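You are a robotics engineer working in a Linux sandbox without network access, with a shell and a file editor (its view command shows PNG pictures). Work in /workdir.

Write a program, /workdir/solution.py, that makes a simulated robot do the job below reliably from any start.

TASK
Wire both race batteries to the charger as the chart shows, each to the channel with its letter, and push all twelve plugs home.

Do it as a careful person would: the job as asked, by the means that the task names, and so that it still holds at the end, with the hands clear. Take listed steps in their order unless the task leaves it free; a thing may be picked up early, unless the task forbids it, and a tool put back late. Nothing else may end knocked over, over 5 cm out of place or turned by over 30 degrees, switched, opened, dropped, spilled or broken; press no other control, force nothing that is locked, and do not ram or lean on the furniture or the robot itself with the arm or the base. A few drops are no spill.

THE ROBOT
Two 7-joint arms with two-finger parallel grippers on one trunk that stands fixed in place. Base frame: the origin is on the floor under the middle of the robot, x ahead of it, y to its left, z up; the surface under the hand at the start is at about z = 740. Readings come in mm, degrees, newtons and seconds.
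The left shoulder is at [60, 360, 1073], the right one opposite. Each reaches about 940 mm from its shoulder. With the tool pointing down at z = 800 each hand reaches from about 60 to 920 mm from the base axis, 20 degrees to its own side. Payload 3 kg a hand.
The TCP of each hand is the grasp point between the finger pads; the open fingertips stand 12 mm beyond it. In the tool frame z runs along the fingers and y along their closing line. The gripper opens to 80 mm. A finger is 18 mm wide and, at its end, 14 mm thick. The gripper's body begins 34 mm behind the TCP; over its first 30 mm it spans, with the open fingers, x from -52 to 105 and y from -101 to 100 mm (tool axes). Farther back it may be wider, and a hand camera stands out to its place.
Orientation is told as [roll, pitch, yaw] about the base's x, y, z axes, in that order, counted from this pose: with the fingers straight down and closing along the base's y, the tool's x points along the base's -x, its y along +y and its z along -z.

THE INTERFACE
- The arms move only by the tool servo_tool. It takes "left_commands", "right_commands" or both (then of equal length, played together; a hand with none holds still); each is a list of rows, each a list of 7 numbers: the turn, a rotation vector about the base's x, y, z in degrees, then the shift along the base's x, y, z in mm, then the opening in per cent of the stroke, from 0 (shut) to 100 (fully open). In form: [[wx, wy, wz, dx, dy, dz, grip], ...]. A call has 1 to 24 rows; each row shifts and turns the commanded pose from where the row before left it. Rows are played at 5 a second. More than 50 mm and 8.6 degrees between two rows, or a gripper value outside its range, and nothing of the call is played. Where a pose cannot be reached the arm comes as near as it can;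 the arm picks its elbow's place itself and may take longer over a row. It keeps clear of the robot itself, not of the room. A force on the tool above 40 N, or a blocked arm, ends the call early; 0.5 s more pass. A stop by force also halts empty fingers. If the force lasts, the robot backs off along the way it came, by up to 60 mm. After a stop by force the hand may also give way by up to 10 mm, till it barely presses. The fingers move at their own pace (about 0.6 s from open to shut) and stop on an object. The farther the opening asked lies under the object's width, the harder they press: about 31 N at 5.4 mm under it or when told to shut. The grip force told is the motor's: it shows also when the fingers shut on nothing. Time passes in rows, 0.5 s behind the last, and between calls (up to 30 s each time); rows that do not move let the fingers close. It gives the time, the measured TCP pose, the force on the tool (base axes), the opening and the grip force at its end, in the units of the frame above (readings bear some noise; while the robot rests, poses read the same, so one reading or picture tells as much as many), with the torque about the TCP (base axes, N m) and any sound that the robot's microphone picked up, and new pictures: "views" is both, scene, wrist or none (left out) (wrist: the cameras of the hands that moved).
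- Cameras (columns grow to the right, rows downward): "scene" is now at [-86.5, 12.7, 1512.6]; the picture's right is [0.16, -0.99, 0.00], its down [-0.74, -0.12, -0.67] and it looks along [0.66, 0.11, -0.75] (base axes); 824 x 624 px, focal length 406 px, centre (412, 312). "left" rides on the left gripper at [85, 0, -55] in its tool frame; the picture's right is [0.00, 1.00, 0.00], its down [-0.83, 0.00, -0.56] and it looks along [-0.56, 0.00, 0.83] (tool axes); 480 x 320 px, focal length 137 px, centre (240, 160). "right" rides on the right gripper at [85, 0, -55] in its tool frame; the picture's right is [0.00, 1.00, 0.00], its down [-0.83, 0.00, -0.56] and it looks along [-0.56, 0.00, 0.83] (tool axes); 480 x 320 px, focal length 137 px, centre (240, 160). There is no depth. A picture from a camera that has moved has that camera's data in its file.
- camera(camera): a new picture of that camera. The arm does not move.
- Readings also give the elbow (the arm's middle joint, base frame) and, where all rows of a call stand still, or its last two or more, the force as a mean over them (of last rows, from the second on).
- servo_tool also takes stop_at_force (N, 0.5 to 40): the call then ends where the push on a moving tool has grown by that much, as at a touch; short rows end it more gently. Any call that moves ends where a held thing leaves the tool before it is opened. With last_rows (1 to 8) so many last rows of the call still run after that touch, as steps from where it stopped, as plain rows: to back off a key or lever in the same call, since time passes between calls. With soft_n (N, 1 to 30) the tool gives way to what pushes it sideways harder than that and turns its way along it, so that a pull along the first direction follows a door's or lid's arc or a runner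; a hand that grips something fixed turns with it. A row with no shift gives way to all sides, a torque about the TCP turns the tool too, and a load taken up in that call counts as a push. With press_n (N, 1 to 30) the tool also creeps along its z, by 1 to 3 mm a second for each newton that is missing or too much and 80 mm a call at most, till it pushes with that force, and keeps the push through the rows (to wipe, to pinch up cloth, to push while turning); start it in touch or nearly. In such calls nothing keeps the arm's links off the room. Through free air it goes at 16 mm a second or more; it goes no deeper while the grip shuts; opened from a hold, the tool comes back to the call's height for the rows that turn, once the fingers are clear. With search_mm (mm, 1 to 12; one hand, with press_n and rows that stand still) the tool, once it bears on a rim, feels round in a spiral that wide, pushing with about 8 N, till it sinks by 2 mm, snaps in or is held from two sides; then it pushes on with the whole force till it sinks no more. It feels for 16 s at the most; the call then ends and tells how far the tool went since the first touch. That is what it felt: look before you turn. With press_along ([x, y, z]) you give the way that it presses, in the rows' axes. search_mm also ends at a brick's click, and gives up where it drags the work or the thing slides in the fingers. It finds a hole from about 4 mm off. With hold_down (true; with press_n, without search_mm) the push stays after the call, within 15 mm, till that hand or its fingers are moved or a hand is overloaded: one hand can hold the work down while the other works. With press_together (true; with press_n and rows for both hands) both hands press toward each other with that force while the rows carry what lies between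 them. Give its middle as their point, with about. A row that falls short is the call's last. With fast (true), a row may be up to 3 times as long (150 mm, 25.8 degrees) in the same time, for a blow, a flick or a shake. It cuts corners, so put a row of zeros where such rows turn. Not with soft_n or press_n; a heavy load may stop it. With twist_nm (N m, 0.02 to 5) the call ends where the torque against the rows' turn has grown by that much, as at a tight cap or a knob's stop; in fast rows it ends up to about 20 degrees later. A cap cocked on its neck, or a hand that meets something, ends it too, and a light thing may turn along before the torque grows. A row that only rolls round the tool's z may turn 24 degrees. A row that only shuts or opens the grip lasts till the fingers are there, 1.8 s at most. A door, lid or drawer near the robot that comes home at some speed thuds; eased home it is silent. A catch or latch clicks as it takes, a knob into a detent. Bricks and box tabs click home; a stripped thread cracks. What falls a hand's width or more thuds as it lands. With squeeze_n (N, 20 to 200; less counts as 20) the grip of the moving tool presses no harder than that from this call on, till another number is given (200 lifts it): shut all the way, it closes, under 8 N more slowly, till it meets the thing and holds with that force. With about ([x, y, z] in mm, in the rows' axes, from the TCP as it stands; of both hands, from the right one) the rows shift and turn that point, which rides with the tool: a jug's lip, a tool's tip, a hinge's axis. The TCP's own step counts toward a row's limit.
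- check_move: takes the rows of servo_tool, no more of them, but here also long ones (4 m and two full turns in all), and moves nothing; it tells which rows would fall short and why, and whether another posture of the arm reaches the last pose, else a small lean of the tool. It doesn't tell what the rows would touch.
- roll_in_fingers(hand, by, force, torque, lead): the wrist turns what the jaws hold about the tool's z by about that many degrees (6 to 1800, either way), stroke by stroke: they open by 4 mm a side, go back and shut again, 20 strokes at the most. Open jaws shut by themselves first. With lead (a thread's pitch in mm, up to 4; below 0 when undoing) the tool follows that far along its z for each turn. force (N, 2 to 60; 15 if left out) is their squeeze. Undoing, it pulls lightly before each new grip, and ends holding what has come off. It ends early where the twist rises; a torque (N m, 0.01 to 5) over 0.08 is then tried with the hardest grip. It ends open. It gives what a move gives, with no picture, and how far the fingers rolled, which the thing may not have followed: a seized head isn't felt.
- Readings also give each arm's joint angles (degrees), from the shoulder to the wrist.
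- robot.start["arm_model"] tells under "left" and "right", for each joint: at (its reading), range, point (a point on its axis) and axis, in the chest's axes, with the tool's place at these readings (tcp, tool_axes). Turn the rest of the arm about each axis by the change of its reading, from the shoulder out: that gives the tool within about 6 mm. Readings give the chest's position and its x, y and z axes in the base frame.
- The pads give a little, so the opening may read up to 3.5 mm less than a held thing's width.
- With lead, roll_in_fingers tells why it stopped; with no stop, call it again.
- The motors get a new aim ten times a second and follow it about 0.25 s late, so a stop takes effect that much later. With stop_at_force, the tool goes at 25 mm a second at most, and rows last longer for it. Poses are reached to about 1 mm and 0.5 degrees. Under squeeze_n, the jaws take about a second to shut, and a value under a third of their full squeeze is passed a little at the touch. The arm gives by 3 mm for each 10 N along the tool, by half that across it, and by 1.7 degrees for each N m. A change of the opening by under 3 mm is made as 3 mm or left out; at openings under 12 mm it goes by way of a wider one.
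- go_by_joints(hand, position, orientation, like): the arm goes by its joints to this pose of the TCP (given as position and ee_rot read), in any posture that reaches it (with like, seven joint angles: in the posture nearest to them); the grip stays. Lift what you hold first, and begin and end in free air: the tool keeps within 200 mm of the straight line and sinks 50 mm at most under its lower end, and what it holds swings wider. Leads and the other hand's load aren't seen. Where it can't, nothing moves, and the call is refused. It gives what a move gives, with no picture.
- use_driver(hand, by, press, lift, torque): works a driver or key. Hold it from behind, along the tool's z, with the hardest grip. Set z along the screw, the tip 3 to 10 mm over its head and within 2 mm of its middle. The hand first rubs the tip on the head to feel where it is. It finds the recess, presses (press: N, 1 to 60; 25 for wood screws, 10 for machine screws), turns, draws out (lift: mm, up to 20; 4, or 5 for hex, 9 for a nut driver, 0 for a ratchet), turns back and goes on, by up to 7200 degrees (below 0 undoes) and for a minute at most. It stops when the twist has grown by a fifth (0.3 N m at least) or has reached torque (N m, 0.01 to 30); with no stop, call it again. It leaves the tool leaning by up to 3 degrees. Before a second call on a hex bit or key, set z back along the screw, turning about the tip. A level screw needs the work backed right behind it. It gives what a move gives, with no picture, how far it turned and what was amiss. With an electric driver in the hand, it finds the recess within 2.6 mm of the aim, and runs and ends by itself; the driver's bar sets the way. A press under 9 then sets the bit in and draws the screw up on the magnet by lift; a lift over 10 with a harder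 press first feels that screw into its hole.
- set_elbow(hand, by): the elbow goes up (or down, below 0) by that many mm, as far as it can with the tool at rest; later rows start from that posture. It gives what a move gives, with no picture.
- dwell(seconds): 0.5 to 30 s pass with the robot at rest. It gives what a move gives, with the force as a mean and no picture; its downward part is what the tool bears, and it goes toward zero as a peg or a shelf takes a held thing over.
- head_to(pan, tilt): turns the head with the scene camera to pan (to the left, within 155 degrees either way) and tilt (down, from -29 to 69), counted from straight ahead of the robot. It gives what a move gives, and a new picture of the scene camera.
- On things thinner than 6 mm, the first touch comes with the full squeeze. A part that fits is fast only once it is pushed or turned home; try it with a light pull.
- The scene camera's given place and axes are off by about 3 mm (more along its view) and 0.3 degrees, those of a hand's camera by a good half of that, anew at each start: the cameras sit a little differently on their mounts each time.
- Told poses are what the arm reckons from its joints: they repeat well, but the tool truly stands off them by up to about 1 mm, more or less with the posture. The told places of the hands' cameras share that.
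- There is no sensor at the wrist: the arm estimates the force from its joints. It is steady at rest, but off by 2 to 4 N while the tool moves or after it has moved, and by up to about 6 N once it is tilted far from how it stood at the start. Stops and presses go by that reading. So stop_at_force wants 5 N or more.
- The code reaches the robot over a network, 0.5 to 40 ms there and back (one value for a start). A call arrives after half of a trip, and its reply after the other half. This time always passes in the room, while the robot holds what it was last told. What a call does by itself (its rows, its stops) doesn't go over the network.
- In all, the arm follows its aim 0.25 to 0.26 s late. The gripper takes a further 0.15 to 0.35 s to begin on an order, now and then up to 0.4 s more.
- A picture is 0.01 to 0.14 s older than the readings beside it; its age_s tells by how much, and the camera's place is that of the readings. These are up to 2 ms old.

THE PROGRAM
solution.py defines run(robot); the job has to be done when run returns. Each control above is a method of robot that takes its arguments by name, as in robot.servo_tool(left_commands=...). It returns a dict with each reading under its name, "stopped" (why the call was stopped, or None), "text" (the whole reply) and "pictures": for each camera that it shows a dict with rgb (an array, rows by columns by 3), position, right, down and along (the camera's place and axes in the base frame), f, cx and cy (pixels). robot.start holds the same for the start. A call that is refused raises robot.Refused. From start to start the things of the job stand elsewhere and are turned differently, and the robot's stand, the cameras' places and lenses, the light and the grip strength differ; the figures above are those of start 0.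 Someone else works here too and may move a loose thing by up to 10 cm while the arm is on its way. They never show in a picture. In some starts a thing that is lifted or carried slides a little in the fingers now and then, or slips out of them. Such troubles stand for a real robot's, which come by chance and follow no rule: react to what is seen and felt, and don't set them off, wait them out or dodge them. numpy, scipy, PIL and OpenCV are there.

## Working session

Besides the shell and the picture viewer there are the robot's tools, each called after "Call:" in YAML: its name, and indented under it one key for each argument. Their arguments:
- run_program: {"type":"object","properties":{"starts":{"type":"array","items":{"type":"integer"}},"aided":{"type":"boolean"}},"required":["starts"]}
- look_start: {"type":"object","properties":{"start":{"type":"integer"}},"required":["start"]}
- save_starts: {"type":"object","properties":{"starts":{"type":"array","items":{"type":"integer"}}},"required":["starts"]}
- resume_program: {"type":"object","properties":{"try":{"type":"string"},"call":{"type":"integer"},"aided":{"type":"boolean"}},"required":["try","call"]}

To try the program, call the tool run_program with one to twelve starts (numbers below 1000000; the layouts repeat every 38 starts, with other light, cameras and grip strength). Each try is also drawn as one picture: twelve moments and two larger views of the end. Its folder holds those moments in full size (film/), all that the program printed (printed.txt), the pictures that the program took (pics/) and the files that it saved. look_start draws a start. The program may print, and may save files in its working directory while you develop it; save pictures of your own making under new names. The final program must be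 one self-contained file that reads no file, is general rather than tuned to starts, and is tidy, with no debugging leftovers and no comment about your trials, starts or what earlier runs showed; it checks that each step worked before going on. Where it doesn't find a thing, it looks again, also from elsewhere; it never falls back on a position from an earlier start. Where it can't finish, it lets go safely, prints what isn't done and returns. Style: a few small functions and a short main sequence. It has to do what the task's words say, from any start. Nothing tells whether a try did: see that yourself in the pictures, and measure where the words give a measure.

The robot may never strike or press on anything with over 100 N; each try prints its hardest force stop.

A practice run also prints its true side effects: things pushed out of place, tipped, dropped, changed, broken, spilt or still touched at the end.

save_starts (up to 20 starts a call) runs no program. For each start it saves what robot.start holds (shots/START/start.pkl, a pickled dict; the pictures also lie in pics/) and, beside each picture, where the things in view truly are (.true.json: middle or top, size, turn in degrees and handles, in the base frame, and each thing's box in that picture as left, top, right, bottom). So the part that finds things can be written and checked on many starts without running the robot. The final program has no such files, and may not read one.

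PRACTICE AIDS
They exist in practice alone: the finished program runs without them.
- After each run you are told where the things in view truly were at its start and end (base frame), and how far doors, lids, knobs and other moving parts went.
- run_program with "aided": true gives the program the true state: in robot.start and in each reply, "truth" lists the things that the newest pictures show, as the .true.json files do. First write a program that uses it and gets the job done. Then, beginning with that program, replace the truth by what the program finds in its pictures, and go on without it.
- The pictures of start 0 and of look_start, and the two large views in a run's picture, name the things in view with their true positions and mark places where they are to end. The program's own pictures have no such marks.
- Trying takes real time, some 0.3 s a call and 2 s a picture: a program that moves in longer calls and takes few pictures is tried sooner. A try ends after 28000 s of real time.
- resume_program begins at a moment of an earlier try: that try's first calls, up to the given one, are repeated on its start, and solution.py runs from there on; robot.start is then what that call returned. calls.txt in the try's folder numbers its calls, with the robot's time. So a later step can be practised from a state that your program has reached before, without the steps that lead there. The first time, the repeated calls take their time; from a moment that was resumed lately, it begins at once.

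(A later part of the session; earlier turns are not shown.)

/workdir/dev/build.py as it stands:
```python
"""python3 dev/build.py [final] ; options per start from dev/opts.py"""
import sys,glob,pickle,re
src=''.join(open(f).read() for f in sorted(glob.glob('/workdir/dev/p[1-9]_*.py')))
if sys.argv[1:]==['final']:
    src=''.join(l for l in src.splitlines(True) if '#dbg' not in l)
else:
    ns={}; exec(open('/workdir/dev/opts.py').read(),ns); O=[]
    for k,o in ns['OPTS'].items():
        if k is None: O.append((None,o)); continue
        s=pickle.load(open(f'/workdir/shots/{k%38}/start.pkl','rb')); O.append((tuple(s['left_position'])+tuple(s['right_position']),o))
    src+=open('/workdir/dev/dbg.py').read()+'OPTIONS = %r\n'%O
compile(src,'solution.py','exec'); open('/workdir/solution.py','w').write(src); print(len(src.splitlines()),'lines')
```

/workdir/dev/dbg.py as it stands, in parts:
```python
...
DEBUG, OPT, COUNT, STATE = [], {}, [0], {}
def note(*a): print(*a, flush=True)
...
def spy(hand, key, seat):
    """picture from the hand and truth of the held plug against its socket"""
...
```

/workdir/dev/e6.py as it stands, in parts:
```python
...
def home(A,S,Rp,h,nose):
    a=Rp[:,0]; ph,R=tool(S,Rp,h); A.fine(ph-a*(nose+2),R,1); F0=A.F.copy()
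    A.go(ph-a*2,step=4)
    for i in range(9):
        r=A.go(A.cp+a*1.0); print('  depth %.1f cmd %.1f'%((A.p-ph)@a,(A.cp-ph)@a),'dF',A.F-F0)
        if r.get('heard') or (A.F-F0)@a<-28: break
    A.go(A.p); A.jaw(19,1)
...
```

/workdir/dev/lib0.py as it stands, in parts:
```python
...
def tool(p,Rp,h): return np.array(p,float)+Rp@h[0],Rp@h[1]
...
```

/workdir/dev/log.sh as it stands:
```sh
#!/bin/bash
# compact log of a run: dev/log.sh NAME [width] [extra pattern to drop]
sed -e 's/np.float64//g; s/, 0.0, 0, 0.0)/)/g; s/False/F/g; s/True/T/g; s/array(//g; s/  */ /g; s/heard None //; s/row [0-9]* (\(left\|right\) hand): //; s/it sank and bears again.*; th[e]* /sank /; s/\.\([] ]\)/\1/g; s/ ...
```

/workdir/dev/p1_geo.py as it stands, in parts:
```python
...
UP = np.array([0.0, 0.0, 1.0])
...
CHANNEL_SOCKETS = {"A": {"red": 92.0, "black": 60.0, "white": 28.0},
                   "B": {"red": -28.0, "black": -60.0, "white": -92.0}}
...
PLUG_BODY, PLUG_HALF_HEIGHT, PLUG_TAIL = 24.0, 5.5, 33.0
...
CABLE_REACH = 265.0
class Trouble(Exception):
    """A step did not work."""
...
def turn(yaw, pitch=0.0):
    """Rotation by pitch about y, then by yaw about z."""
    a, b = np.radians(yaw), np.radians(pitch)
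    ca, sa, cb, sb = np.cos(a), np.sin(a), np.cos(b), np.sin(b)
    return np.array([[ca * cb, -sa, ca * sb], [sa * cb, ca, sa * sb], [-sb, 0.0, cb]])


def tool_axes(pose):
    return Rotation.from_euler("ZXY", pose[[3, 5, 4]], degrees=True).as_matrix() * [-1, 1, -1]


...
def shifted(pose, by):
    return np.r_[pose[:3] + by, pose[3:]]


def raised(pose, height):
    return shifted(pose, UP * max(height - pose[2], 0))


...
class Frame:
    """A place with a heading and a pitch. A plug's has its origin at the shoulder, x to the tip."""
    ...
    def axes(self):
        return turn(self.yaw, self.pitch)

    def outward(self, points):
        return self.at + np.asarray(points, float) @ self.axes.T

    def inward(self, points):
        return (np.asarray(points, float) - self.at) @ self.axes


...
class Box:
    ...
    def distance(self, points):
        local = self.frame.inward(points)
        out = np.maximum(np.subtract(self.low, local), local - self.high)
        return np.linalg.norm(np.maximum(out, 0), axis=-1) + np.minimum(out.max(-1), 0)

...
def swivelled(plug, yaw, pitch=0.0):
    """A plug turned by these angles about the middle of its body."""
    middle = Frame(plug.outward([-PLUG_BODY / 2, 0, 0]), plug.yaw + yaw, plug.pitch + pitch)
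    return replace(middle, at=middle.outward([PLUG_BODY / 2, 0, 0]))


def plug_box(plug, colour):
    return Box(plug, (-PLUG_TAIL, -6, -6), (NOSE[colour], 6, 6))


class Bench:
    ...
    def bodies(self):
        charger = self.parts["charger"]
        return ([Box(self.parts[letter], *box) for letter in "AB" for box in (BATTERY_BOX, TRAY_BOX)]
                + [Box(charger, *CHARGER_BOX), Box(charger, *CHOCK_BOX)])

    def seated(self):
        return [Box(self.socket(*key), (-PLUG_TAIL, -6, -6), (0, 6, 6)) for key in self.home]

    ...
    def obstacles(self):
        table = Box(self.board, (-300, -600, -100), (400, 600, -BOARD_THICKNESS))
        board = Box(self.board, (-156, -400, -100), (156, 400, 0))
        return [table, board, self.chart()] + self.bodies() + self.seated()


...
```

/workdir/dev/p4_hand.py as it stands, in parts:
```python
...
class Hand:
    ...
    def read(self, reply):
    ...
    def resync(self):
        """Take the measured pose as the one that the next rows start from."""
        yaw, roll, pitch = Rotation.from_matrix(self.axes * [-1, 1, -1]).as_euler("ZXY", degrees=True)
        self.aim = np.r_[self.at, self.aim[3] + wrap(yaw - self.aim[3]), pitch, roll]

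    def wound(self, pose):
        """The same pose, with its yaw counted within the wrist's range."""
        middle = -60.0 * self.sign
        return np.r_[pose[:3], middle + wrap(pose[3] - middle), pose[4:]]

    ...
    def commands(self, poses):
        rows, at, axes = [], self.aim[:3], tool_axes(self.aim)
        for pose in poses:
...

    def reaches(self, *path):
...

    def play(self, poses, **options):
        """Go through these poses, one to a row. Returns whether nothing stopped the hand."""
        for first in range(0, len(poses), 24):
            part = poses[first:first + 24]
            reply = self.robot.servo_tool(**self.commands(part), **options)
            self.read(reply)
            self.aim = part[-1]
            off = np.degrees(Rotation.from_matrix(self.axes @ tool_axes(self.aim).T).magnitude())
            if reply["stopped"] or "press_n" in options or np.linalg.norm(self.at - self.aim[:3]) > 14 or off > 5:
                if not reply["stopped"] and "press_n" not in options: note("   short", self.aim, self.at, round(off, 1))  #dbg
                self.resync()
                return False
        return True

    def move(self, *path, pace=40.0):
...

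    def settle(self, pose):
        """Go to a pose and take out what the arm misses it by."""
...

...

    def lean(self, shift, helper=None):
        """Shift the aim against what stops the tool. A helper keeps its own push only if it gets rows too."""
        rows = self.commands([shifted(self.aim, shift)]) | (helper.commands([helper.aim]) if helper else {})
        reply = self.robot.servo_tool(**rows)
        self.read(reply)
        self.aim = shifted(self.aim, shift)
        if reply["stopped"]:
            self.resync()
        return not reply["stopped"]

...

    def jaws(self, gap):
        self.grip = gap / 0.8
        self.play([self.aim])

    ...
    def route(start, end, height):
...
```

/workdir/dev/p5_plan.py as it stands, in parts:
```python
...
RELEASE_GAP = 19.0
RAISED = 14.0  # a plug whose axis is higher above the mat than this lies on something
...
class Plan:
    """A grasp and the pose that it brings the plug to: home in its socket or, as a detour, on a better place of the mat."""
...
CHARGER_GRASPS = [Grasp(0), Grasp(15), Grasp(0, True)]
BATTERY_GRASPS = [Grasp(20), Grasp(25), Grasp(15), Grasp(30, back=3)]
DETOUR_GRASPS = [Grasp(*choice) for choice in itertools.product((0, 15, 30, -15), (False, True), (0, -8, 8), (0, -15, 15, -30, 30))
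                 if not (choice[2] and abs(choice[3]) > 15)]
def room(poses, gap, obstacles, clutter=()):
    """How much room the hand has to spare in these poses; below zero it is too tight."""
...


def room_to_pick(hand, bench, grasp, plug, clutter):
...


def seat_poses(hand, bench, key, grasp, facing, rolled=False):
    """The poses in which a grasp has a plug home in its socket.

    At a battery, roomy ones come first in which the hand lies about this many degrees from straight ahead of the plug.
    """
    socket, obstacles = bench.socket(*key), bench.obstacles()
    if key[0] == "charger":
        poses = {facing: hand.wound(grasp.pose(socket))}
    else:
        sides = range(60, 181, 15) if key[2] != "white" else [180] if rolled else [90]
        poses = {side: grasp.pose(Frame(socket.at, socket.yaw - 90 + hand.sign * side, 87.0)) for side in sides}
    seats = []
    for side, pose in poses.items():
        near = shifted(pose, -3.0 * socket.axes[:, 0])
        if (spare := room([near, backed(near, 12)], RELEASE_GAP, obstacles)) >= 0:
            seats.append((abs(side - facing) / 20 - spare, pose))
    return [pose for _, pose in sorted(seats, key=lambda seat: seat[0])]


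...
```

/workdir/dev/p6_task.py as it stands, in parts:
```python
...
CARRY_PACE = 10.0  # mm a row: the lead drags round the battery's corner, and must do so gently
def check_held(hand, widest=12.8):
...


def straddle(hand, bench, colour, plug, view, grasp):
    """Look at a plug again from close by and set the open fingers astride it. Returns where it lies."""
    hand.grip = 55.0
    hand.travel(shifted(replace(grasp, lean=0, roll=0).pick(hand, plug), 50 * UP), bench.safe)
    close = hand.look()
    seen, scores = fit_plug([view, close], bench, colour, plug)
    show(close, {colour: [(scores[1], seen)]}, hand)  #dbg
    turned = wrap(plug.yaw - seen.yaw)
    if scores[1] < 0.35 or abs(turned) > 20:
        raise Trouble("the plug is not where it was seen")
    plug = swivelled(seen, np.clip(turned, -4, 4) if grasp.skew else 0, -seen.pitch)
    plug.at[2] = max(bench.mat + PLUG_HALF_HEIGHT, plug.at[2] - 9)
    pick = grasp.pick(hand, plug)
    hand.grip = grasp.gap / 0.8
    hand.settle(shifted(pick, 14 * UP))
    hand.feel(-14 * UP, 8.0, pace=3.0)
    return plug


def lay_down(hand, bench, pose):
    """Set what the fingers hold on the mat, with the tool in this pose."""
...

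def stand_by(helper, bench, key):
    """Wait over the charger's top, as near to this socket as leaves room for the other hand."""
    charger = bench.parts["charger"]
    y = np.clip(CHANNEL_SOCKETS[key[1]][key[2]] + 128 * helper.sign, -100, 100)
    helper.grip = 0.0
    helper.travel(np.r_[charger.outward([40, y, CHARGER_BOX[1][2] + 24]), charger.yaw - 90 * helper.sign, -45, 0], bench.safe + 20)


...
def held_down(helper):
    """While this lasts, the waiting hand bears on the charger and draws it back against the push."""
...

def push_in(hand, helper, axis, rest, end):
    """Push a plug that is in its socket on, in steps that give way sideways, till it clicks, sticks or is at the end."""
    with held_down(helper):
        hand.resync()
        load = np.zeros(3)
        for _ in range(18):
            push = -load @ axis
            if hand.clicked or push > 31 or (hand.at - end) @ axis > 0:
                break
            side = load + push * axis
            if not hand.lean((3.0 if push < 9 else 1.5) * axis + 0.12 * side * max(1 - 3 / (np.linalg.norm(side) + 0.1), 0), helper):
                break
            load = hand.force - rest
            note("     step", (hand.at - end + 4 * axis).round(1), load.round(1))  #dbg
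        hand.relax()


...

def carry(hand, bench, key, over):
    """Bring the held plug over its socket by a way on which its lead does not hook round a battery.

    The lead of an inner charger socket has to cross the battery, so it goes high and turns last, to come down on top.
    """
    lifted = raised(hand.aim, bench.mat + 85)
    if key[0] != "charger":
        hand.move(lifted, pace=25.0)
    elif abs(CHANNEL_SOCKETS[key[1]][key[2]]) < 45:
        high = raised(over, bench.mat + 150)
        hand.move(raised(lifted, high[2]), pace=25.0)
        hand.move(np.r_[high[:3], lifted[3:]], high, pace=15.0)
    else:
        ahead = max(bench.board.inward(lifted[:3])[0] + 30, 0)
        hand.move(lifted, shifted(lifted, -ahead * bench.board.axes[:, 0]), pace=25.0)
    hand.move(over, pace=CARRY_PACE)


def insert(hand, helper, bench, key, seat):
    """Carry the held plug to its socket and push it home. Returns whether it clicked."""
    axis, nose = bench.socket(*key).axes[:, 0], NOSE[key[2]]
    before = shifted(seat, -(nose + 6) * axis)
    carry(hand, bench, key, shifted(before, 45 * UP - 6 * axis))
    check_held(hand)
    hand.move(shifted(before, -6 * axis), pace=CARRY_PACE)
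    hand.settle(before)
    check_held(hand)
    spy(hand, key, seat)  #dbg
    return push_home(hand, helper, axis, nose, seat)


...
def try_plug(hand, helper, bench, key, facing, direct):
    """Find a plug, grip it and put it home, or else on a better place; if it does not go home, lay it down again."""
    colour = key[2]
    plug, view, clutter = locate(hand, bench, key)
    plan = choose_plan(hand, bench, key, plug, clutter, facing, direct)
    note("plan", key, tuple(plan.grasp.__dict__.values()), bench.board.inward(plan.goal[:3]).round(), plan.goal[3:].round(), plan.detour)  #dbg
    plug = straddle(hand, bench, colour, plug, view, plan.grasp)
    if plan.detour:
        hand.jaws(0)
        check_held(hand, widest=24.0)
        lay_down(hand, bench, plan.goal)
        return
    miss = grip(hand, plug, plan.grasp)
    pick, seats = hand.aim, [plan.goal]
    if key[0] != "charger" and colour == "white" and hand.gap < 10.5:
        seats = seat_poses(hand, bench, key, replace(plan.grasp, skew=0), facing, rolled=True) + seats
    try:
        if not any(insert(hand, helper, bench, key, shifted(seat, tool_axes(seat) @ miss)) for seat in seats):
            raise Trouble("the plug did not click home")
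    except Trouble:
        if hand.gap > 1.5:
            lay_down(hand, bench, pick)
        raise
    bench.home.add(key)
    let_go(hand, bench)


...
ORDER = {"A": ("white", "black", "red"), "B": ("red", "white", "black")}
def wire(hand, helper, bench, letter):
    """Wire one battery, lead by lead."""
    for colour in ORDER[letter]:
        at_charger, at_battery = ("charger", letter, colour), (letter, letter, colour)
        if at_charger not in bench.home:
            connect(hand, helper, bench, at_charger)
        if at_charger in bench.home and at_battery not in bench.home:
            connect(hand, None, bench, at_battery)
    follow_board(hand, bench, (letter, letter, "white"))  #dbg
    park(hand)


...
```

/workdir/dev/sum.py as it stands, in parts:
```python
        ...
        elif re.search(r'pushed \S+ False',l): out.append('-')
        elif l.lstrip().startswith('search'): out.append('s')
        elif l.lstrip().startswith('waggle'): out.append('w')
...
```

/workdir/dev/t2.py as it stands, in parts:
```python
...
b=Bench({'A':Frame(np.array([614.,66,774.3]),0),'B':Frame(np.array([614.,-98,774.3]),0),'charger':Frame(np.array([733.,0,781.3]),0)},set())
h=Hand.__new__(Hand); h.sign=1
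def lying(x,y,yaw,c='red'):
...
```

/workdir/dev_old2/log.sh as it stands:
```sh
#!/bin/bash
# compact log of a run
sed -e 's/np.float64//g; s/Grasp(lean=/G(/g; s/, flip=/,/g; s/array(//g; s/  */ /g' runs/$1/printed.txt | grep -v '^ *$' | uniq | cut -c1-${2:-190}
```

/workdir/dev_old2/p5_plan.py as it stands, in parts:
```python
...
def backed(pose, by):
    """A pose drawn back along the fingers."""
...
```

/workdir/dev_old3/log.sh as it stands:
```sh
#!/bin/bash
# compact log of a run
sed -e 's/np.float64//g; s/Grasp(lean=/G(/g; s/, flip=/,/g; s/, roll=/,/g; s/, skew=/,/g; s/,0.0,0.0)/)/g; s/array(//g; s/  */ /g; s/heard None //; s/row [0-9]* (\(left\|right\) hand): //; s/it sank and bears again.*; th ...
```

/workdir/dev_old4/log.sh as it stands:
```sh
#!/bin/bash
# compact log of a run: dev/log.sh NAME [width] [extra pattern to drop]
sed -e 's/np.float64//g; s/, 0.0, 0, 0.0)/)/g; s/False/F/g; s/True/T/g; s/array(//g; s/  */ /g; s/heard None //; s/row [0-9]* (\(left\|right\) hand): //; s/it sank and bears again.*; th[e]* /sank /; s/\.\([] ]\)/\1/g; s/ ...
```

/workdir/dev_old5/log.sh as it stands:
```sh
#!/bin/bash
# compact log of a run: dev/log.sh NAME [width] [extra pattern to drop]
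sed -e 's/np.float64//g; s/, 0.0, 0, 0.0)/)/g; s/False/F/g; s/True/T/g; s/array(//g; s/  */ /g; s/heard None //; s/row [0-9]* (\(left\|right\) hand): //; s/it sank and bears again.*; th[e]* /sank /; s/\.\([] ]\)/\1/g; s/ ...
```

```bash
cd /workdir; cp -r dev dev_old6; python3 - <<'E'
import re
def sub(f,a,b,new):
    s=open(f).read(); i=s.index(a); j=s.index(b,i) if b else len(s); open(f,'w').write(s[:i]+new+s[j:])
sub('dev/p4_hand.py','    def lean(','    def jaws(','''    def lean(self, *shifts, helper=None):
        """Shift the aim against what stops the tool. A helper keeps its own push only if it gets rows too."""
        poses = [shifted(self.aim, shift) for shift in shifts]
        reply = self.robot.servo_tool(**self.commands(poses), **(helper.commands([helper.aim] * len(poses)) if helper else {}))
        self.read(reply)
        self.aim = poses[-1]
        if reply["stopped"]:
            self.resync()
        return not reply["stopped"]

    def relax(self):
        self.lean(self.at - self.aim[:3])

    def waggle(self, direction, helper):
        """Circle a little about a direction of pushing, to work a thing past the rim of its hole."""
        across = np.linalg.svd([direction])[2][1:]
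        self.lean(*[0.7 * turn(angle)[:2, 0] @ across for angle in range(0, 720, 60)], np.zeros(3), helper=helper)

''')
s=open('dev/p4_hand.py').read()
s=s.replace('''if reply["stopped"] or "press_n" in options or np''','''if reply["stopped"] or np''').replace(''' and "press_n" not in options: note''',''': note''')
open('dev/p4_hand.py','w').write(s)
sub('dev/p5_plan.py','def seat_poses(',None,'''def seat_pose(hand, bench, key, grasp, side):
    """The pose in which a grasp has a plug home in its socket, or None where the hand has no room.

    At a battery the hand lies this many degrees from straight ahead of the plug.
    """
    socket = bench.socket(*key)
    if key[0] == "charger":
        pose = hand.wound(grasp.pose(socket))
    else:
        pose = grasp.pose(Frame(socket.at, socket.yaw - 90 + hand.sign * side, 87.0))
    near = shifted(pose, -3.0 * socket.axes[:, 0])
    return pose if room([near, backed(near, 12)], RELEASE_GAP, bench.obstacles()) >= 0 else None


def seat_poses(hand, bench, key, facing):
    """The grasps that can put a plug home, with their poses, from the side nearest to facing that will do."""
    sides = [90] if key[0] == "charger" or key[2] == "white" else sorted(range(75, 181, 15), key=lambda side: abs(side - facing))
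    for side in sides:
        poses = {grasp: seat_pose(hand, bench, key, grasp, side) for grasp in (CHARGER_GRASPS if key[0] == "charger" else BATTERY_GRASPS)}
        seats = {grasp: pose for grasp, pose in poses.items() if pose is not None and hand.reaches(*hand.route(hand.aim, pose, bench.safe))}
        if seats:
            return seats
    raise Trouble("the hand has no room at the socket")


def free_places(hand, bench, key, plug, clutter):
    """Clear places on the mat that a plug could be brought to, the nearest first.

    A lead that hangs from the charger curves round the battery's end, and turns its loose plug away from there.
    """
    board, solids = bench.board, bench.bodies() + clutter
    bend = board.outward([-100, hand.sign * (105 + 0.55 * abs(CHANNEL_SOCKETS[key[1]][key[2]])), 0])
    tether, line = bench.socket("charger", *key[1:]).at, np.linspace([-50, 0, 0], [20, 0, 0], 8)
    spots = [board.outward([x, hand.sign * y, PLUG_HALF_HEIGHT]) for x in range(-100, 131, 10) for y in range(170, 301, 10)]
    for spot in sorted(spots, key=lambda spot: np.linalg.norm(spot - plug.at)):
        place = Frame(spot, plug.yaw if key[0] == "charger" else np.degrees(np.arctan2(*(spot - bend)[1::-1])))
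        if (np.linalg.norm(spot - plug.at) > 20 and (key[0] == "charger" or np.linalg.norm(spot - tether) < CABLE_REACH)
                and min(box.distance(place.outward(line)).min() for box in solids) > 12):
            yield place


def direct_plans(hand, bench, seats, plug, clutter):
    """Ways to take a plug straight to its socket, the squarest and roomiest first."""
    grasps = [(replace(grasp, skew=skew), seat) for grasp, seat in seats.items() for skew in (0, -5, 5, -10, 10, -15, 15, -20, 20)]
    rated = [(abs(grasp.skew) / 10 + 3 * grasp.flip + grasp.back / 3 - min(spare, 4) / 2, Plan(grasp, seat)) for grasp, seat in grasps
             if (spare := room_to_pick(hand, bench, grasp, plug, clutter)) >= 1]
    return [plan for _, plan in sorted(rated, key=lambda pair: pair[0])]


def detours(hand, bench, key, seats, plug, clutter):
    """Ways to bring a plug to a place from which it can be taken to its socket, even if it turns a little there."""
    def handy(place):
        return all(any(room_to_pick(hand, bench, grasp, swivelled(place, turned + skew), clutter) >= 3
                       for skew in (0, -10, 10) for grasp in seats) for turned in (-6, 6))

    rated = [(abs(grasp.roll) / 4 + grasp.skew ** 2 / 100 + abs(grasp.lean - 5) / 20 + 3 * grasp.flip - min(spare, 3), grasp)
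             for grasp in DETOUR_GRASPS if (spare := room_to_pick(hand, bench, grasp, plug, clutter)) >= 0]
    grasps = [grasp for _, grasp in sorted(rated, key=lambda pair: pair[0])]
    for place in itertools.islice(filter(handy, free_places(hand, bench, key, plug, clutter)), 3 if grasps else 0):
        fitting = (grasp for grasp in grasps if room_to_pick(hand, bench, replace(grasp, skew=0), place, clutter) >= 0)
        for grasp in itertools.islice(fitting, 3):
            yield Plan(grasp, replace(grasp, skew=0).pick(hand, place), detour=True)


def choose_plan(hand, bench, key, plug, clutter, facing, direct):
    """The first plan whose poses the arm can reach."""
    seats = seat_poses(hand, bench, key, facing)
    straight = direct_plans(hand, bench, seats, plug, clutter) if direct and plug.at[2] < bench.mat + RAISED else []
    for plan in itertools.chain(straight[:12], detours(hand, bench, key, seats, plug, clutter)):
        pick = plan.grasp.pick(hand, plug)
        if hand.reaches(*hand.route(hand.aim, pick, bench.safe), *hand.route(pick, plan.goal, bench.safe)):
            return plan
    raise Trouble("the plug lies where it cannot be gripped")
''')
f='dev/p6_task.py'; s=open(f).read()
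s=s.replace("plug), 50 * UP), bench.safe)","plug), 62 * UP), bench.safe)")
s=s.replace("""    hand.grip = grasp.gap / 0.8
    hand.settle(shifted(pick, 14 * UP))""","""    hand.grip = grasp.gap / 0.8
    hand.move(raised(pick, hand.aim[2]))
    hand.settle(shifted(pick, 14 * UP))""")
open(f,'w').write(s)
sub(f,'def push_in(','def carry(','''def press_on(hand, helper, axis, rest, force, end):
    """Push a plug on in steps that give way sideways, till it clicks, meets this force or is at the end."""
    for _ in range(20):
        load = hand.force - rest
        push = -load @ axis
        side = load + push * axis
        if hand.clicked or push > force or (hand.at - end) @ axis > 0:
            return
        step = (2.0 if push < 5 else 1.5) * axis + 0.12 * side * max(1 - 3 / (np.linalg.norm(side) + 0.1), 0)
        if not hand.lean(step, helper=helper):
            return
        note("     step", (hand.at - end + 6 * axis).round(1), (hand.force - rest).round(1))  #dbg


def find_hole(hand, helper, axis, rest, face, end):
    """Try the plug's tip at spots round the place of the socket till it sinks in.

    Returns how far it sank after its first touch there, or None if it met the face everywhere.
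    """
    across, clear = hand.axes[:, 1], (hand.aim[:3] - face) @ axis
    for swing, side in PECKS:
        if swing or side:
            hand.lean(face + swing * np.cross(across, axis) + side * across + clear * axis - hand.aim[:3], helper=helper)
        press_on(hand, helper, axis, rest, 9.0, end)
        touch = (hand.at - face) @ axis
        if not hand.clicked and touch < 4.0:
            hand.waggle(axis, helper)
            press_on(hand, helper, axis, rest, 9.0, end)
        depth = (hand.at - face) @ axis
        note("   peck", hand.clock, (swing, side), "touch %.1f depth %.1f" % (touch, depth), (hand.force - rest).round(1))  #dbg
        if hand.clicked or depth > min(touch + 1.8, 4.0):
            return depth - touch
        clear = min(touch, 1.0) - 4.0
        hand.lean((clear - (hand.aim[:3] - face) @ axis) * axis, helper=helper)
    return None


def push_home(hand, helper, axis, nose, seat):
    """Push the held plug along the axis till it clicks. If it does not, draw it out again."""
    face, end = seat[:3] - nose * axis, seat[:3] + 6 * axis
    hand.clicked = False
    with held_down(helper):
        hand.resync()
        hand.lean(2 * axis, helper=helper)
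        rest = hand.force
        sunk = find_hole(hand, helper, axis, rest, face, end)
        if sunk is not None:
            press_on(hand, helper, axis, rest, 31.0, end)
            if not hand.clicked and sunk > 2.4:  # it is in, but jammed: let it stand straight and take it anew
                note("   regrip", hand.clock, (hand.at - seat[:3]).round(1))  #dbg
                for gap, shift in ((0, hand.at - hand.aim[:3]), (16, 0 * axis), (16, -4 * axis), (0, 0 * axis)):
                    hand.grip = gap / 0.8
                    hand.lean(*[shift] * 4, helper=helper)
                press_on(hand, helper, axis, rest, 31.0, end)
        note("   pushed", hand.clock, hand.clicked, (hand.at - seat[:3]).round(1), hand.gap)  #dbg
        hand.relax()
    if not hand.clicked:
        spy(hand, None, seat)  #dbg
        hand.move(shifted(hand.aim, -(max((hand.at - face) @ axis, 0) + 8) * axis), pace=3.0)
        spy(hand, None, seat)  #dbg
    return hand.clicked


''')
s=open(f).read()
s=s.replace('''def stand_by(''','''PECKS = [(0, 0), (2.2, 0), (-2.2, 0), (1.1, 1.9), (-1.1, -1.9), (-1.1, 1.9), (1.1, -1.9), (4.4, 0), (-4.4, 0)]


def stand_by(''',1)
s=s.replace('''    before = shifted(seat, -(nose + 6) * axis)
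    carry(hand, bench, key, shifted(before, 45 * UP - 6 * axis))
    check_held(hand)
    hand.move(shifted(before, -6 * axis), pace=CARRY_PACE)''','''    before = shifted(seat, -(nose + 8) * axis)
    carry(hand, bench, key, shifted(before, 45 * UP - 4 * axis))
    check_held(hand)
    hand.move(shifted(before, -4 * axis), pace=CARRY_PACE)''')
s=s.replace('''        seats = seat_poses(hand, bench, key, replace(plan.grasp, skew=0), facing, rolled=True) + seats
''','''        seats.insert(0, seat_pose(hand, bench, key, replace(plan.grasp, skew=0), 180))
''')
s=s.replace('''shifted(seat, tool_axes(seat) @ miss)) for seat in seats):''','''shifted(seat, tool_axes(seat) @ miss)) for seat in seats if seat is not None):''')
s=s.replace('''            lay_down(hand, bench, pick)
''','''            lay_down(hand, bench, shifted(pick, (key[0] == "charger") * 45 * hand.sign * bench.board.axes[:, 1]))
''')
s=s.replace('''    for colour in ORDER[letter]:
''','''    ORDER[letter] = OPT.get("order", ORDER[letter])  #dbg
    for colour in ORDER[letter]:
''')
open(f,'w').write(s)
E
cat > dev/t6.py <<'E'
exec(open('/workdir/dev/t2.py').read().split("def show")[0])
h.reaches=lambda *p:True; h.aim=np.zeros(6)
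def show(key,x,y,yaw,clutter=[]):
    t=time.time(); cl=[plug_box(lying(*c),'red') for c in clutter]
    try: p=choose_plan(h,b,key,lying(x,y,yaw),cl,90,True)
    except Trouble as e: print(key,x,y,yaw,e,'%.2f'%(time.time()-t)); return
    print(key,x,y,yaw,'->',tuple(p.grasp.__dict__.values()),b.board.inward(p.goal[:3]).round(),p.goal[3:].round(),p.detour,'%.2f'%(time.time()-t))
P=lambda xs,s=1:[(x,216*s,-90*s) for x in xs]
b.home|={('charger','A','black')}
for c in [(38,143,-5),(60,190,12),(100,235,26)]: show(('A','A','black'),*c,P([-114,-72,-15,27]))
b.home|={('A','A','black'),('charger','A','white')}
for c in [(6,154,34),(30,242,43)]: show(('A','A','white'),*c,P([-114,-72]))
b.home.clear(); b.home|={('charger','A','white')}
for c in [(6,154,34),(30,242,43)]: show(('A','A','white'),*c,P([-114,-72,83,125]))
b.home|={('A','A','white'),('charger','A','black')}
for c in [(33,180,13),(74,197,12),(53,186,16)]: show(('A','A','black'),*c,P([-114,-72]))
b.home|={('A','A','black'),('charger','A','red')}
for c in [(-34,186,18),(-24,184,16)]: show(('A','A','red'),*c)
b.home|={('A','A','red'),('charger','B','red')}; h.sign=-1
for c in [(16,-144,-31),(30,-242,-43)]: show(('B','B','red'),*c,P([-114,-72,83,125],-1))
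b.home|={('B','B','red'),('charger','B','white')}
for c in [(36,-189,-10),(60,-207,-12)]: show(('B','B','white'),*c,P([-114,-72],-1))
b.home|={('B','B','white'),('charger','B','black')}
for c in [(13,-181,-20),(10,-195,-29)]: show(('B','B','black'),*c)
E
python3 dev/t6.py
```

```text
('A', 'A', 'black') 38 143 -5 -> (15, False, -8, -15, 0.0) [ 76. 244.  19.] [ 31. -15.  -8.] True 0.40
('A', 'A', 'black') 60 190 12 -> (0, False, -8, 0, 0.0) [ 78. 245.  17.] [31.  0. -8.] True 0.42
('A', 'A', 'black') 100 235 26 -> (30, False, 0.0, -5, 3) [-86.  41.  46.] [90. 57.  0.] False 0.04
('A', 'A', 'white') 6 154 34 -> (15, False, -8, 0, 0.0) [ 47. 242.  19.] [ 39. -15.  -8.] True 1.33
('A', 'A', 'white') 30 242 43 -> (30, False, 0.0, 20, 3) [-86.  73.  46.] [90. 57.  0.] False 0.03
('A', 'A', 'white') 6 154 34 -> (15, False, -8, 0, 0.0) [ 47. 242.  19.] [ 39. -15.  -8.] True 0.67
('A', 'A', 'white') 30 242 43 -> (30, False, 0.0, 20, 3) [-86.  73.  46.] [90. 57.  0.] False 0.03
('A', 'A', 'black') 33 180 13 -> (30, False, 0.0, -20, 3) [-86.  41.  46.] [90. 57.  0.] False 0.03
('A', 'A', 'black') 74 197 12 -> (0, False, -8, 0, 0.0) [ 69. 245.  17.] [32.  0. -8.] True 0.76
('A', 'A', 'black') 53 186 16 -> (0, False, -8, 0, 0.0) [ 49. 244.  17.] [35.  0. -8.] True 0.72
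('A', 'A', 'red') -34 186 18 -> (20, False, 0.0, 0, 0.0) [-86. 105.  42.] [90. 67.  0.] False 0.09
('A', 'A', 'red') -24 184 16 -> (20, False, 0.0, 0, 0.0) [-86. 105.  42.] [90. 67.  0.] False 0.09
('B', 'B', 'red') 16 -144 -31 -> (15, False, 8, 15, 0.0) [  47. -242.   19.] [-39. -15.   8.] True 0.76
('B', 'B', 'red') 30 -242 -43 -> (30, False, 0.0, -20, 3) [-86. -77.  46.] [-90.  57.   0.] False 0.05
('B', 'B', 'white') 36 -189 -10 -> (25, False, 0.0, 15, 0.0) [ -86. -109.   42.] [-90.  62.   0.] False 0.13
('B', 'B', 'white') 60 -207 -12 -> (0, False, 8, 0, 0.0) [  58. -236.   17.] [-26.   0.   8.] True 1.18
('B', 'B', 'black') 13 -181 -20 -> (15, False, 0.0, 20, 0.0) [ -86. -141.   41.] [-90.  72.   0.] False 0.12
('B', 'B', 'black') 10 -195 -29 -> (0, False, 8, 0, 0.0) [   9. -224.   17.] [-37.   0.   8.] True 1.04
```

```bash
cd /workdir; python3 - <<'E'
f='dev/p1_geo.py'; s=open(f).read()
s=s.replace('''        return [Box(self.socket(*key), (-PLUG_TAIL, -6, -6), (0, 6, 6)) for key in self.home]''','''        """The plugs that are home, each with the stiff start of its lead."""
        return [Box(self.socket(*key), (-length, -half, -half), (0, half, half))
                for key in self.home for length, half in ((PLUG_TAIL, 6), (PLUG_TAIL + 18, 2))]''')
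open(f,'w').write(s)
E
python3 dev/t6.py | sed -n 8,12p
cat > dev/opts.py <<'E'
X=("black","white","red"); W=("white","black")
OPTS={None:{'sides':'A','order':X},17:{},18:{},19:{'order':W},20:{'order':W},21:{'sides':'B','order':("red","white","black")},22:{'sides':'B','order':("red","white","black")}}
E
python3 dev/build.py
```

```text
('A', 'A', 'black') 33 180 13 -> (30, False, 0.0, -20, 3) [-86.  41.  46.] [90. 57.  0.] False 0.04
('A', 'A', 'black') 74 197 12 -> (0, False, -8, 0, 0.0) [ 69. 245.  17.] [32.  0. -8.] True 0.81
('A', 'A', 'black') 53 186 16 -> (0, False, -8, 0, 0.0) [ 49. 244.  17.] [35.  0. -8.] True 0.85
('A', 'A', 'red') -34 186 18 -> (20, False, 0.0, 0, 0.0) [-86. 105.  42.] [90. 67.  0.] False 0.12
('A', 'A', 'red') -24 184 16 -> (20, False, 0.0, 0, 0.0) [-86. 105.  42.] [90. 67.  0.] False 0.12
1193 lines
```

Call:
run_program:
  starts: [17,21]
  aided: true

```text
start 17: the program ran to its end; ended at 1054 s after 749 calls; force stops 1, the hardest at 40 N; side effects: none; picture: runs/035_start17/film.png
truly, at the start (base frame, mm): red lead middle [616.0, 418.0, 752.0]; red plug middle [595.0, 325.0, 754.0], turned -180.0 degrees; red plug middle [637.0, 325.0, 754.0], turned 180.0 degrees; white lead middle [714.0, 418.0, 752.0]; white plug middle [693.0, 328.0, 754.0], turned -180.0 degrees; white plug middle [735.0, 328.0, 754.0], turned 180.0 degrees; black lead middle [812.0, 418.0, 752.0]; black plug middle [791.0, 325.0, 754.0], turned -180.0 degrees; black plug middle [833.0, 325.0, 754.0], turned 180.0 degrees; black lead middle [616.0, -198.0, 752.0]; black plug middle [595.0, -105.0, 754.0], turned 0.0 degrees; black plug middle [637.0, -105.0, 754.0], turned 0.0 degrees; red lead middle [714.0, -198.0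, 752.0]; red plug middle [693.0, -105.0, 754.0], turned 0.0 degrees; red plug middle [735.0, -105.0, 754.0], turned 0.0 degrees; white lead middle [812.0, -198.0, 752.0]
truly, at the end (base frame, mm): red lead middle [624.0, 227.0, 766.0]; red plug middle [733.0, 202.0, 781.0], turned -90.0 degrees; red plug middle [682.0, 302.0, 759.0], turned -52.0 degrees; white lead middle [670.0, 226.0, 764.0]; white plug middle [729.0, 139.0, 781.0], turned -95.0 degrees; white plug middle [732.0, 334.0, 758.0], turned 3.0 degrees; black lead middle [725.0, 281.0, 770.0]; black plug middle [732.0, 170.0, 781.0], turned -91.0 degrees; black plug middle [786.0, 370.0, 784.0], turned -80.0 degrees; black lead middle [617.0, -198.0, 752.0]; black plug middle [596.0, -104.0, 754.0], turned 0.0 degrees; black plug middle [638.0, -104.0, 754.0], turned 0.0 degrees; red lead middle [715.0, -198.0, 752.0]; red plug middle [694.0, -104.0, 754.0], turned -1.0 degrees; red plug middle [736.0, -105.0, 754.0], turned 0.0 degrees; white lead middle [812.0, -198.0, 752.0]
0.  57.   0.] False
  see#91 974.6 r 0.66 (-30 192 10) h17 p21 e(-1 -1 -1)
red plug of A: the fingers do not hold the plug squarely (gap 13.4 mm)
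follow 992.3 3 [-0.2  0.1  0. ] 0.1
  see#92 992.3 
  see#93 996.8 r 1.16 (-30 191 6) h19 p0 e(-2 -1 -5) | b 0.44 (91 269 5) h32 p1 e(16 7 -30) | w 1.13 (21 225 6) h88 p0 e(-0 -0 -4)
plan ('A', 'A', 'red') (20, False, 0.0, 0, 0.0) [-86. 105.  42.] [90. 67.  0.] False
  see#94 1004.5 r 0.66 (-29 192 10) h17 p21 e(-1 -0 -0)
red plug of A: the fingers do not hold the plug squarely (gap 13.4 mm)
follow 1021.8 3 [-0.2  0.2  0. ] 0.1
  see#95 1021.8 
  see#96 1026.3 r 1.15 (-30 191 6) h20 p0 e(-1 -2 -5) | b 0.45 (91 268 5) h31 p1 e(16 7 -30) | w 1.14 (21 225 6) h88 p0 e(1 -0 -4)
plan ('A', 'A', 'red') (20, False, 0.0, 0, 0.0) [-92. 103.  42.] [135.  67.   0.] False
  see#97 1033.8 r 0.66 (-29 192 9) h17 p22 e(-0 -1 -1)
red plug of A: the fingers do not hold the plug squarely (gap 13.4 mm)
follow 1051.2 5 [0.1 0.2 0. ] 0.1
  see#98 1051.2 
home: 3

start 21: the program ran to its end; ended at 585 s after 539 calls; force stops 0; side effects: none; picture: runs/035_start21/film.png
truly, at the start (base frame, mm): red lead middle [600.0, 395.0, 752.0]; red plug middle [580.0, 301.0, 754.0], turned -179.0 degrees; red plug middle [622.0, 301.0, 754.0], turned -179.0 degrees; white lead middle [698.0, 396.0, 752.0]; white plug middle [678.0, 305.0, 754.0], turned -179.0 degrees; white plug middle [720.0, 305.0, 754.0], turned -179.0 degrees; black lead middle [796.0, 397.0, 752.0]; black plug middle [776.0, 303.0, 754.0], turned -179.0 degrees; black plug middle [818.0, 303.0, 754.0], turned -179.0 degrees; black lead middle [607.0, -221.0, 752.0]; black plug middle [585.0, -128.0, 754.0], turned 1.0 degrees; black plug middle [627.0, -128.0, 754.0], turned 1.0 degrees; red lead middle [705.0, -220.0, 752.0]; red plug middle [683.0, -127.0, 754.0], turned 1.0 degrees; red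 plug middle [725.0, -127.0, 754.0], turned 1.0 degrees; white lead middle [803.0, -219.0, 752.0]
truly, at the end (base frame, mm): red lead middle [602.0, 392.0, 752.0]; red plug middle [587.0, 298.0, 754.0], turned -177.0 degrees; red plug middle [629.0, 299.0, 754.0], turned -177.0 degrees; white lead middle [700.0, 395.0, 752.0]; white plug middle [685.0, 304.0, 754.0], turned -176.0 degrees; white plug middle [726.0, 305.0, 754.0], turned -177.0 degrees; black lead middle [798.0, 398.0, 752.0]; black plug middle [783.0, 304.0, 754.0], turned -176.0 degrees; black plug middle [825.0, 304.0, 754.0], turned -176.0 degrees; black lead middle [648.0, -50.0, 771.0]; black plug middle [625.0, -79.0, 762.0], turned 49.0 degrees; black plug middle [732.0, 27.0, 781.0], turned 92.0 degrees; red lead middle [621.0, 71.0, 793.0]; red plug middle [730.0, 59.0, 781.0], turned -88.0 degrees; red plug middle [624.0, 15.0, 784.0], turned 166.0 degrees; white lead middle [617.0, -1.0, 789.0]
ort: row 2, 3, 4 (row 2: the arm is stretched; short by 1.0 mm and 4.0 degrees; anothe
   unreachable right hand would fall short: row 3 (row 3: the arm is stretched; short by 22.0 mm and 54.0 degrees; another po
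   unreachable right hand would fall short: row 2, 3, 4 (row 2: the arm is stretched; short by 2.0 mm and 8.0 degrees; anothe
black plug of B: the plug lies where it cannot be gripped
follow 568.6 4 [ 0.5 -0.4  0. ] 0.2
  see#44 568.6 
  see#45 573.1 b 0.54 (-85 -167 5) h179 p0 e(4 -3 -7)
   unreachable right hand would fall short: row 3, 4 (row 3: the arm is stretched; short by 23.0 mm and 59.0 degrees; another
   unreachable right hand would fall short: row 3 (row 3: the arm is stretched; short by 22.0 mm and 54.0 degrees; another po
   unreachable right hand would fall short: row 2, 3, 4 (row 2: the arm is stretched; short by 3.0 mm and 8.0 degrees; anothe
black plug of B: the plug lies where it cannot be gripped
follow 581.8 5 [ 0.5 -0.4  0. ] 0.1
  see#46 581.8 
home: 5
```

```bash
cd /workdir; sed -i "s/elif l.lstrip().startswith('search'): out.append('s')/elif l.lstrip().startswith('peck'): out.append('.')/" dev/sum.py; python3 dev/sum.py '035_*'; dev/log.sh 035_start17 190 'follow\|unreach' | head -60
```

```text
035_start17: cb.+ Ab.-{on its way} Ab~{it was seen} Ab{it was seen} Ab~{it was seen}x2 Ab{down on something} Ab~{it was seen} Ab~{on its way}C cw.+ Aw.-.-{not click home} Aw{(gap 12.9 mm)} Aw{down on something} Aw~ Aw{down on something} Aw~{(gap 0.0 mm)} Aw{(gap 12.9 mm)}x2 cr.+ Ar{down on something} Ar~ Ar{down on something} Ar~ Ar.-{not click home} Ar{(gap 13.4 mm)}x3 home: 3
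035_start21: cr.+ Br~ Br.+ cw.+ Bw~ Bw.....+ cb.-{not click home} cb.+{cannot be gripped}x8 home: 5
 see#1 34.4 r 0.88 (-71 216 5) h-91 e(-0 0 0) | r 0.72 (-113 216 6) h-89 e(0 0 0) | b 0.89 (83 215 6) h-90 e(0 -1 0) | b 0.84 (125 216 5) h-90 e(0 -1 0) | w 0.97 (27 219 6) h-90 e(0 -0 0) | 
plan ('charger', 'A', 'black') (0, F) [18 60 40] [-0 0 0] F
 see#2 39.0 b 0.92 (83 215 5) h-90 p1 e(0 -1 -0)
 gripped 44.9 10.9 [-0.3 -0 0.4]
 held: [-0 1 0] tilt 92 yaw -91.0
 peck 67.6 (0, 0) touch 9.0 depth 9.0 [-11.5 2.7 1 ]
 pushed 69.7 T [0.4 0.5 -0.6] 10.9
 see#5 89.2 r 0.91 (-71 217 5) h-91 e(0 2 0) | r 0.80 (-113 217 5) h-90 e(0 2 0) | b 0.81 (39 159 5) h-2 e(-0 -0 -1) | w 0.98 (-15 219 5) h-90 e(-0 -0 0) | w 1.01 (27 219 5) h-89 e(-0 1 0)
plan ('A', 'A', 'black') (30, F, 0.0, -15, 3) [-86 41 46] [90 57 0] F
 see#6 95.2 b 0.80 (40 158 4) h-1 p-1 e(0 -1 -2)
 gripped 103.8 10.9 [1 -0 0.1]
 held: [0 1 -0] tilt 5 yaw 1.0
 peck 122.5 (0, 0) touch 7.1 depth 7.1 [-2.5 -1.6 9.7]
 pushed 127.5 F [0.5 -0.3 3.7] 10.9
 held: [-0 1 -0] tilt 3 yaw 1.0
 held: [-0 1 0] tilt 3 yaw 0.0
 ! left 139.6 heard snap the force on the tool passed its limit at 40 N (the re [739.9 269.5 800.9] [-0.5 0.2 -2.1]
black plug of A: the left hand was stopped on its way
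 see#11 152.3 r 0.89 (-71 216 5) h-90 e(1 1 0) | r 0.79 (-114 216 5) h-90 e(1 1 0) | w 0.97 (26 219 5) h-90 e(0 0 0) | w 0.98 (-16 218 6) h-89 e(-0 0 0)
 see#12 158.3 r 0.98 (-71 216 6) h-90 e(1 1 0) | r 1.07 (-114 216 5) h-89 e(0 1 0) | b 0.47 (59 131 6) h176 e(30 -36 -33) | b 0.65 (54 168 5) h-166 e(26 1 -33) | w 0.75 (-16 219 5) h-89 e(-0
plan ('A', 'A', 'black') (0, F, 8, -15, 0.0) [80 242 17] [30 0 8] T
 see#13 168.9 b -0.38 (46 167 13) h-158 p52 e(18 1 -25)
black plug of A: the plug is not where it was seen
 see#15 185.4 r 0.90 (-72 216 6) h-90 e(1 0 0) | r 0.79 (-114 216 6) h-90 e(0 0 0) | b 0.49 (35 143 6) h-84 e(7 -23 -33) | w 0.99 (-16 218 6) h-89 e(-1 0 0) | w 1.00 (26 219 6) h-90 e(0 0 0)
plan ('A', 'A', 'black') (30, F, 0.0, 0, 3) [-86 41 46] [90 57 0] F
 see#16 190.6 b 0.87 (34 160 30) h-52 p38 e(5 -7 -8)
black plug of A: the plug is not where it was seen
 see#18 203.6 r 0.92 (-72 216 6) h-90 e(1 0 0) | r 0.80 (-114 216 6) h-89 e(1 0 0) | w 1.03 (26 218 5) h-89 e(0 -0 0) | w 1.00 (-16 218 5) h-89 e(-1 -0 0)
 see#19 209.7 r 1.08 (-114 216 6) h-89 e(0 1 0) | r 0.95 (-72 216 5) h-90 e(0 1 0) | b 0.51 (74 128 5) h-11 e(45 -39 -33) | b 0.72 (56 168 6) h-165 p1 e(28 2 -33) | w 0.78 (-15 219 5) h-89 e
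plan ('A', 'A', 'black') (0, F, 8, -15, 0.0) [80 242 17] [30 0 8] T
 see#20 220.7 b -0.40 (48 167 12) h-156 p56 e(20 1 -26)
black plug of A: the plug is not where it was seen
 see#22 237.4 r 0.90 (-72 216 5) h-91 e(0 1 0) | r 0.76 (-114 216 5) h-89 e(0 1 0) | w 0.99 (26 219 5) h-90 e(-0 0 0) | w 1.04 (-16 219 6) h-89 e(-1 1 0)
 see#23 243.3 r 0.97 (-72 217 6) h-89 e(1 1 0) | r 1.05 (-114 216 6) h-89 e(1 1 0) | b 0.51 (70 129 6) h-15 e(41 -38 -33) | b 0.70 (55 168 6) h-166 e(26 2 -33) | w 0.71 (-16 219 5) h-89 e(-0
plan ('A', 'A', 'black') (0, F, 8, -15, 0.0) [80 242 17] [30 0 8] T
 see#24 254.3 b 0.03 (30 166 35) h-130 p79 e(2 -0 -3)
black plug of A: the plug is not where it was seen
 see#26 270.8 r 0.91 (-72 216 6) h-90 e(0 1 0) | r 0.81 (-114 216 5) h-90 e(0 1 0) | b 0.48 (36 142 6) h-82 e(8 -24 -33) | w 1.02 (-16 219 5) h-89 e(-1 1 0) | w 1.03 (26 219 5) h-89 e(0 1 0)
plan ('A', 'A', 'black') (25, F) [-95 32 42] [180 62 0] F
 see#27 275.8 b 0.68 (34 150 20) h-71 p18 e(5 -16 -18)
black plug of A: a finger has come down on something
 see#29 294.5 r 0.89 (-72 216 5) h-90 e(1 1 0) | r 0.80 (-113 216 6) h-90 e(1 0 0) | w 0.94 (26 219 6) h-89 e(0 0 0) | w 0.99 (-16 219 6) h-89 e(-0 1 0)
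 see#30 300.4 r 0.96 (-71 216 6) h-89 e(1 0 0) | r 1.06 (-114 216 5) h-89 e(1 0 0) | b 0.59 (78 128 6) h-12 e(46 -39 -33) | b 0.72 (61 168 6) h-165 e(29 1 -33) | w 0.74 (-15 219 5) h-89 e(0 
plan ('A', 'A', 'black') (0, F, 8, -15, 0.0) [80 242 17] [30 0 8] T
 see#31 311.2 b -0.38 (51 166 12) h-153 p56 e(19 -0 -26)
black plug of A: the plug is not where it was seen
 see#33 327.6 r 0.90 (-72 216 6) h-90 e(0 0 0) | r 0.82 (-114 216 6) h-90 e(0 1 0) | w 1.01 (26 218 6) h-90 e(0 -0 0) | w 1.00 (-16 218 6) h-89 e(-1 0 0)
 see#34 333.5 r 0.97 (-71 216 6) h-90 e(1 0 0) | r 1.05 (-114 216 5) h-89 e(1 1 0) | b 0.72 (60 168 6) h-167 p1 e(28 1 -33) | b 0.47 (62 131 6) h174 e(30 -35 -33) | b 0.73 (66 173 6) h24 e(3
plan ('A', 'A', 'black') (0, F, -8, -15, 0.0) [78 245 17] [30 0 -8] T
 see#35 338.8 b 1.03 (35 168 42) h18 p31 e(3 1 4)
 short [789.7 353.4 775.5 30.2 0 -8 ] [789.8 351.7 791.2] 0.9
black plug of A: the left hand was stopped on its way
 caught 352.4 [788.6 352.9 789.2] [-1.1 1.8 -2.6]
 see#37 372.1 r 0.90 (-72 216 5) h-90 e(0 0 -1) | r 0.79 (-114 216 6) h-90 e(0 0 -0) | b 0.61 (86 272 5) h33 e(17 10 -30) | w 1.00 (-16 219 5) h-89 e(-1 1 0) | w 0.73 (26 219 6) h-89 e(0 1 0
plan ('charger', 'A', 'white') (0, F) [18 28 40] [-0 0 0] F
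 see#38 376.6 w 0.89 (-16 219 6) h-89 p2 e(-0 1 1)
 gripped 382.5 10.9 [0.2 0 -0.1]
 held: [0 1 -0] tilt 94 yaw -91.0
 peck 409.4 (0, 0) touch 1.9 depth 3.9 [-9.4 3.9 -1.9]
 pushed 410.9 T [-0.3 0.3 -0.9] 10.9
```

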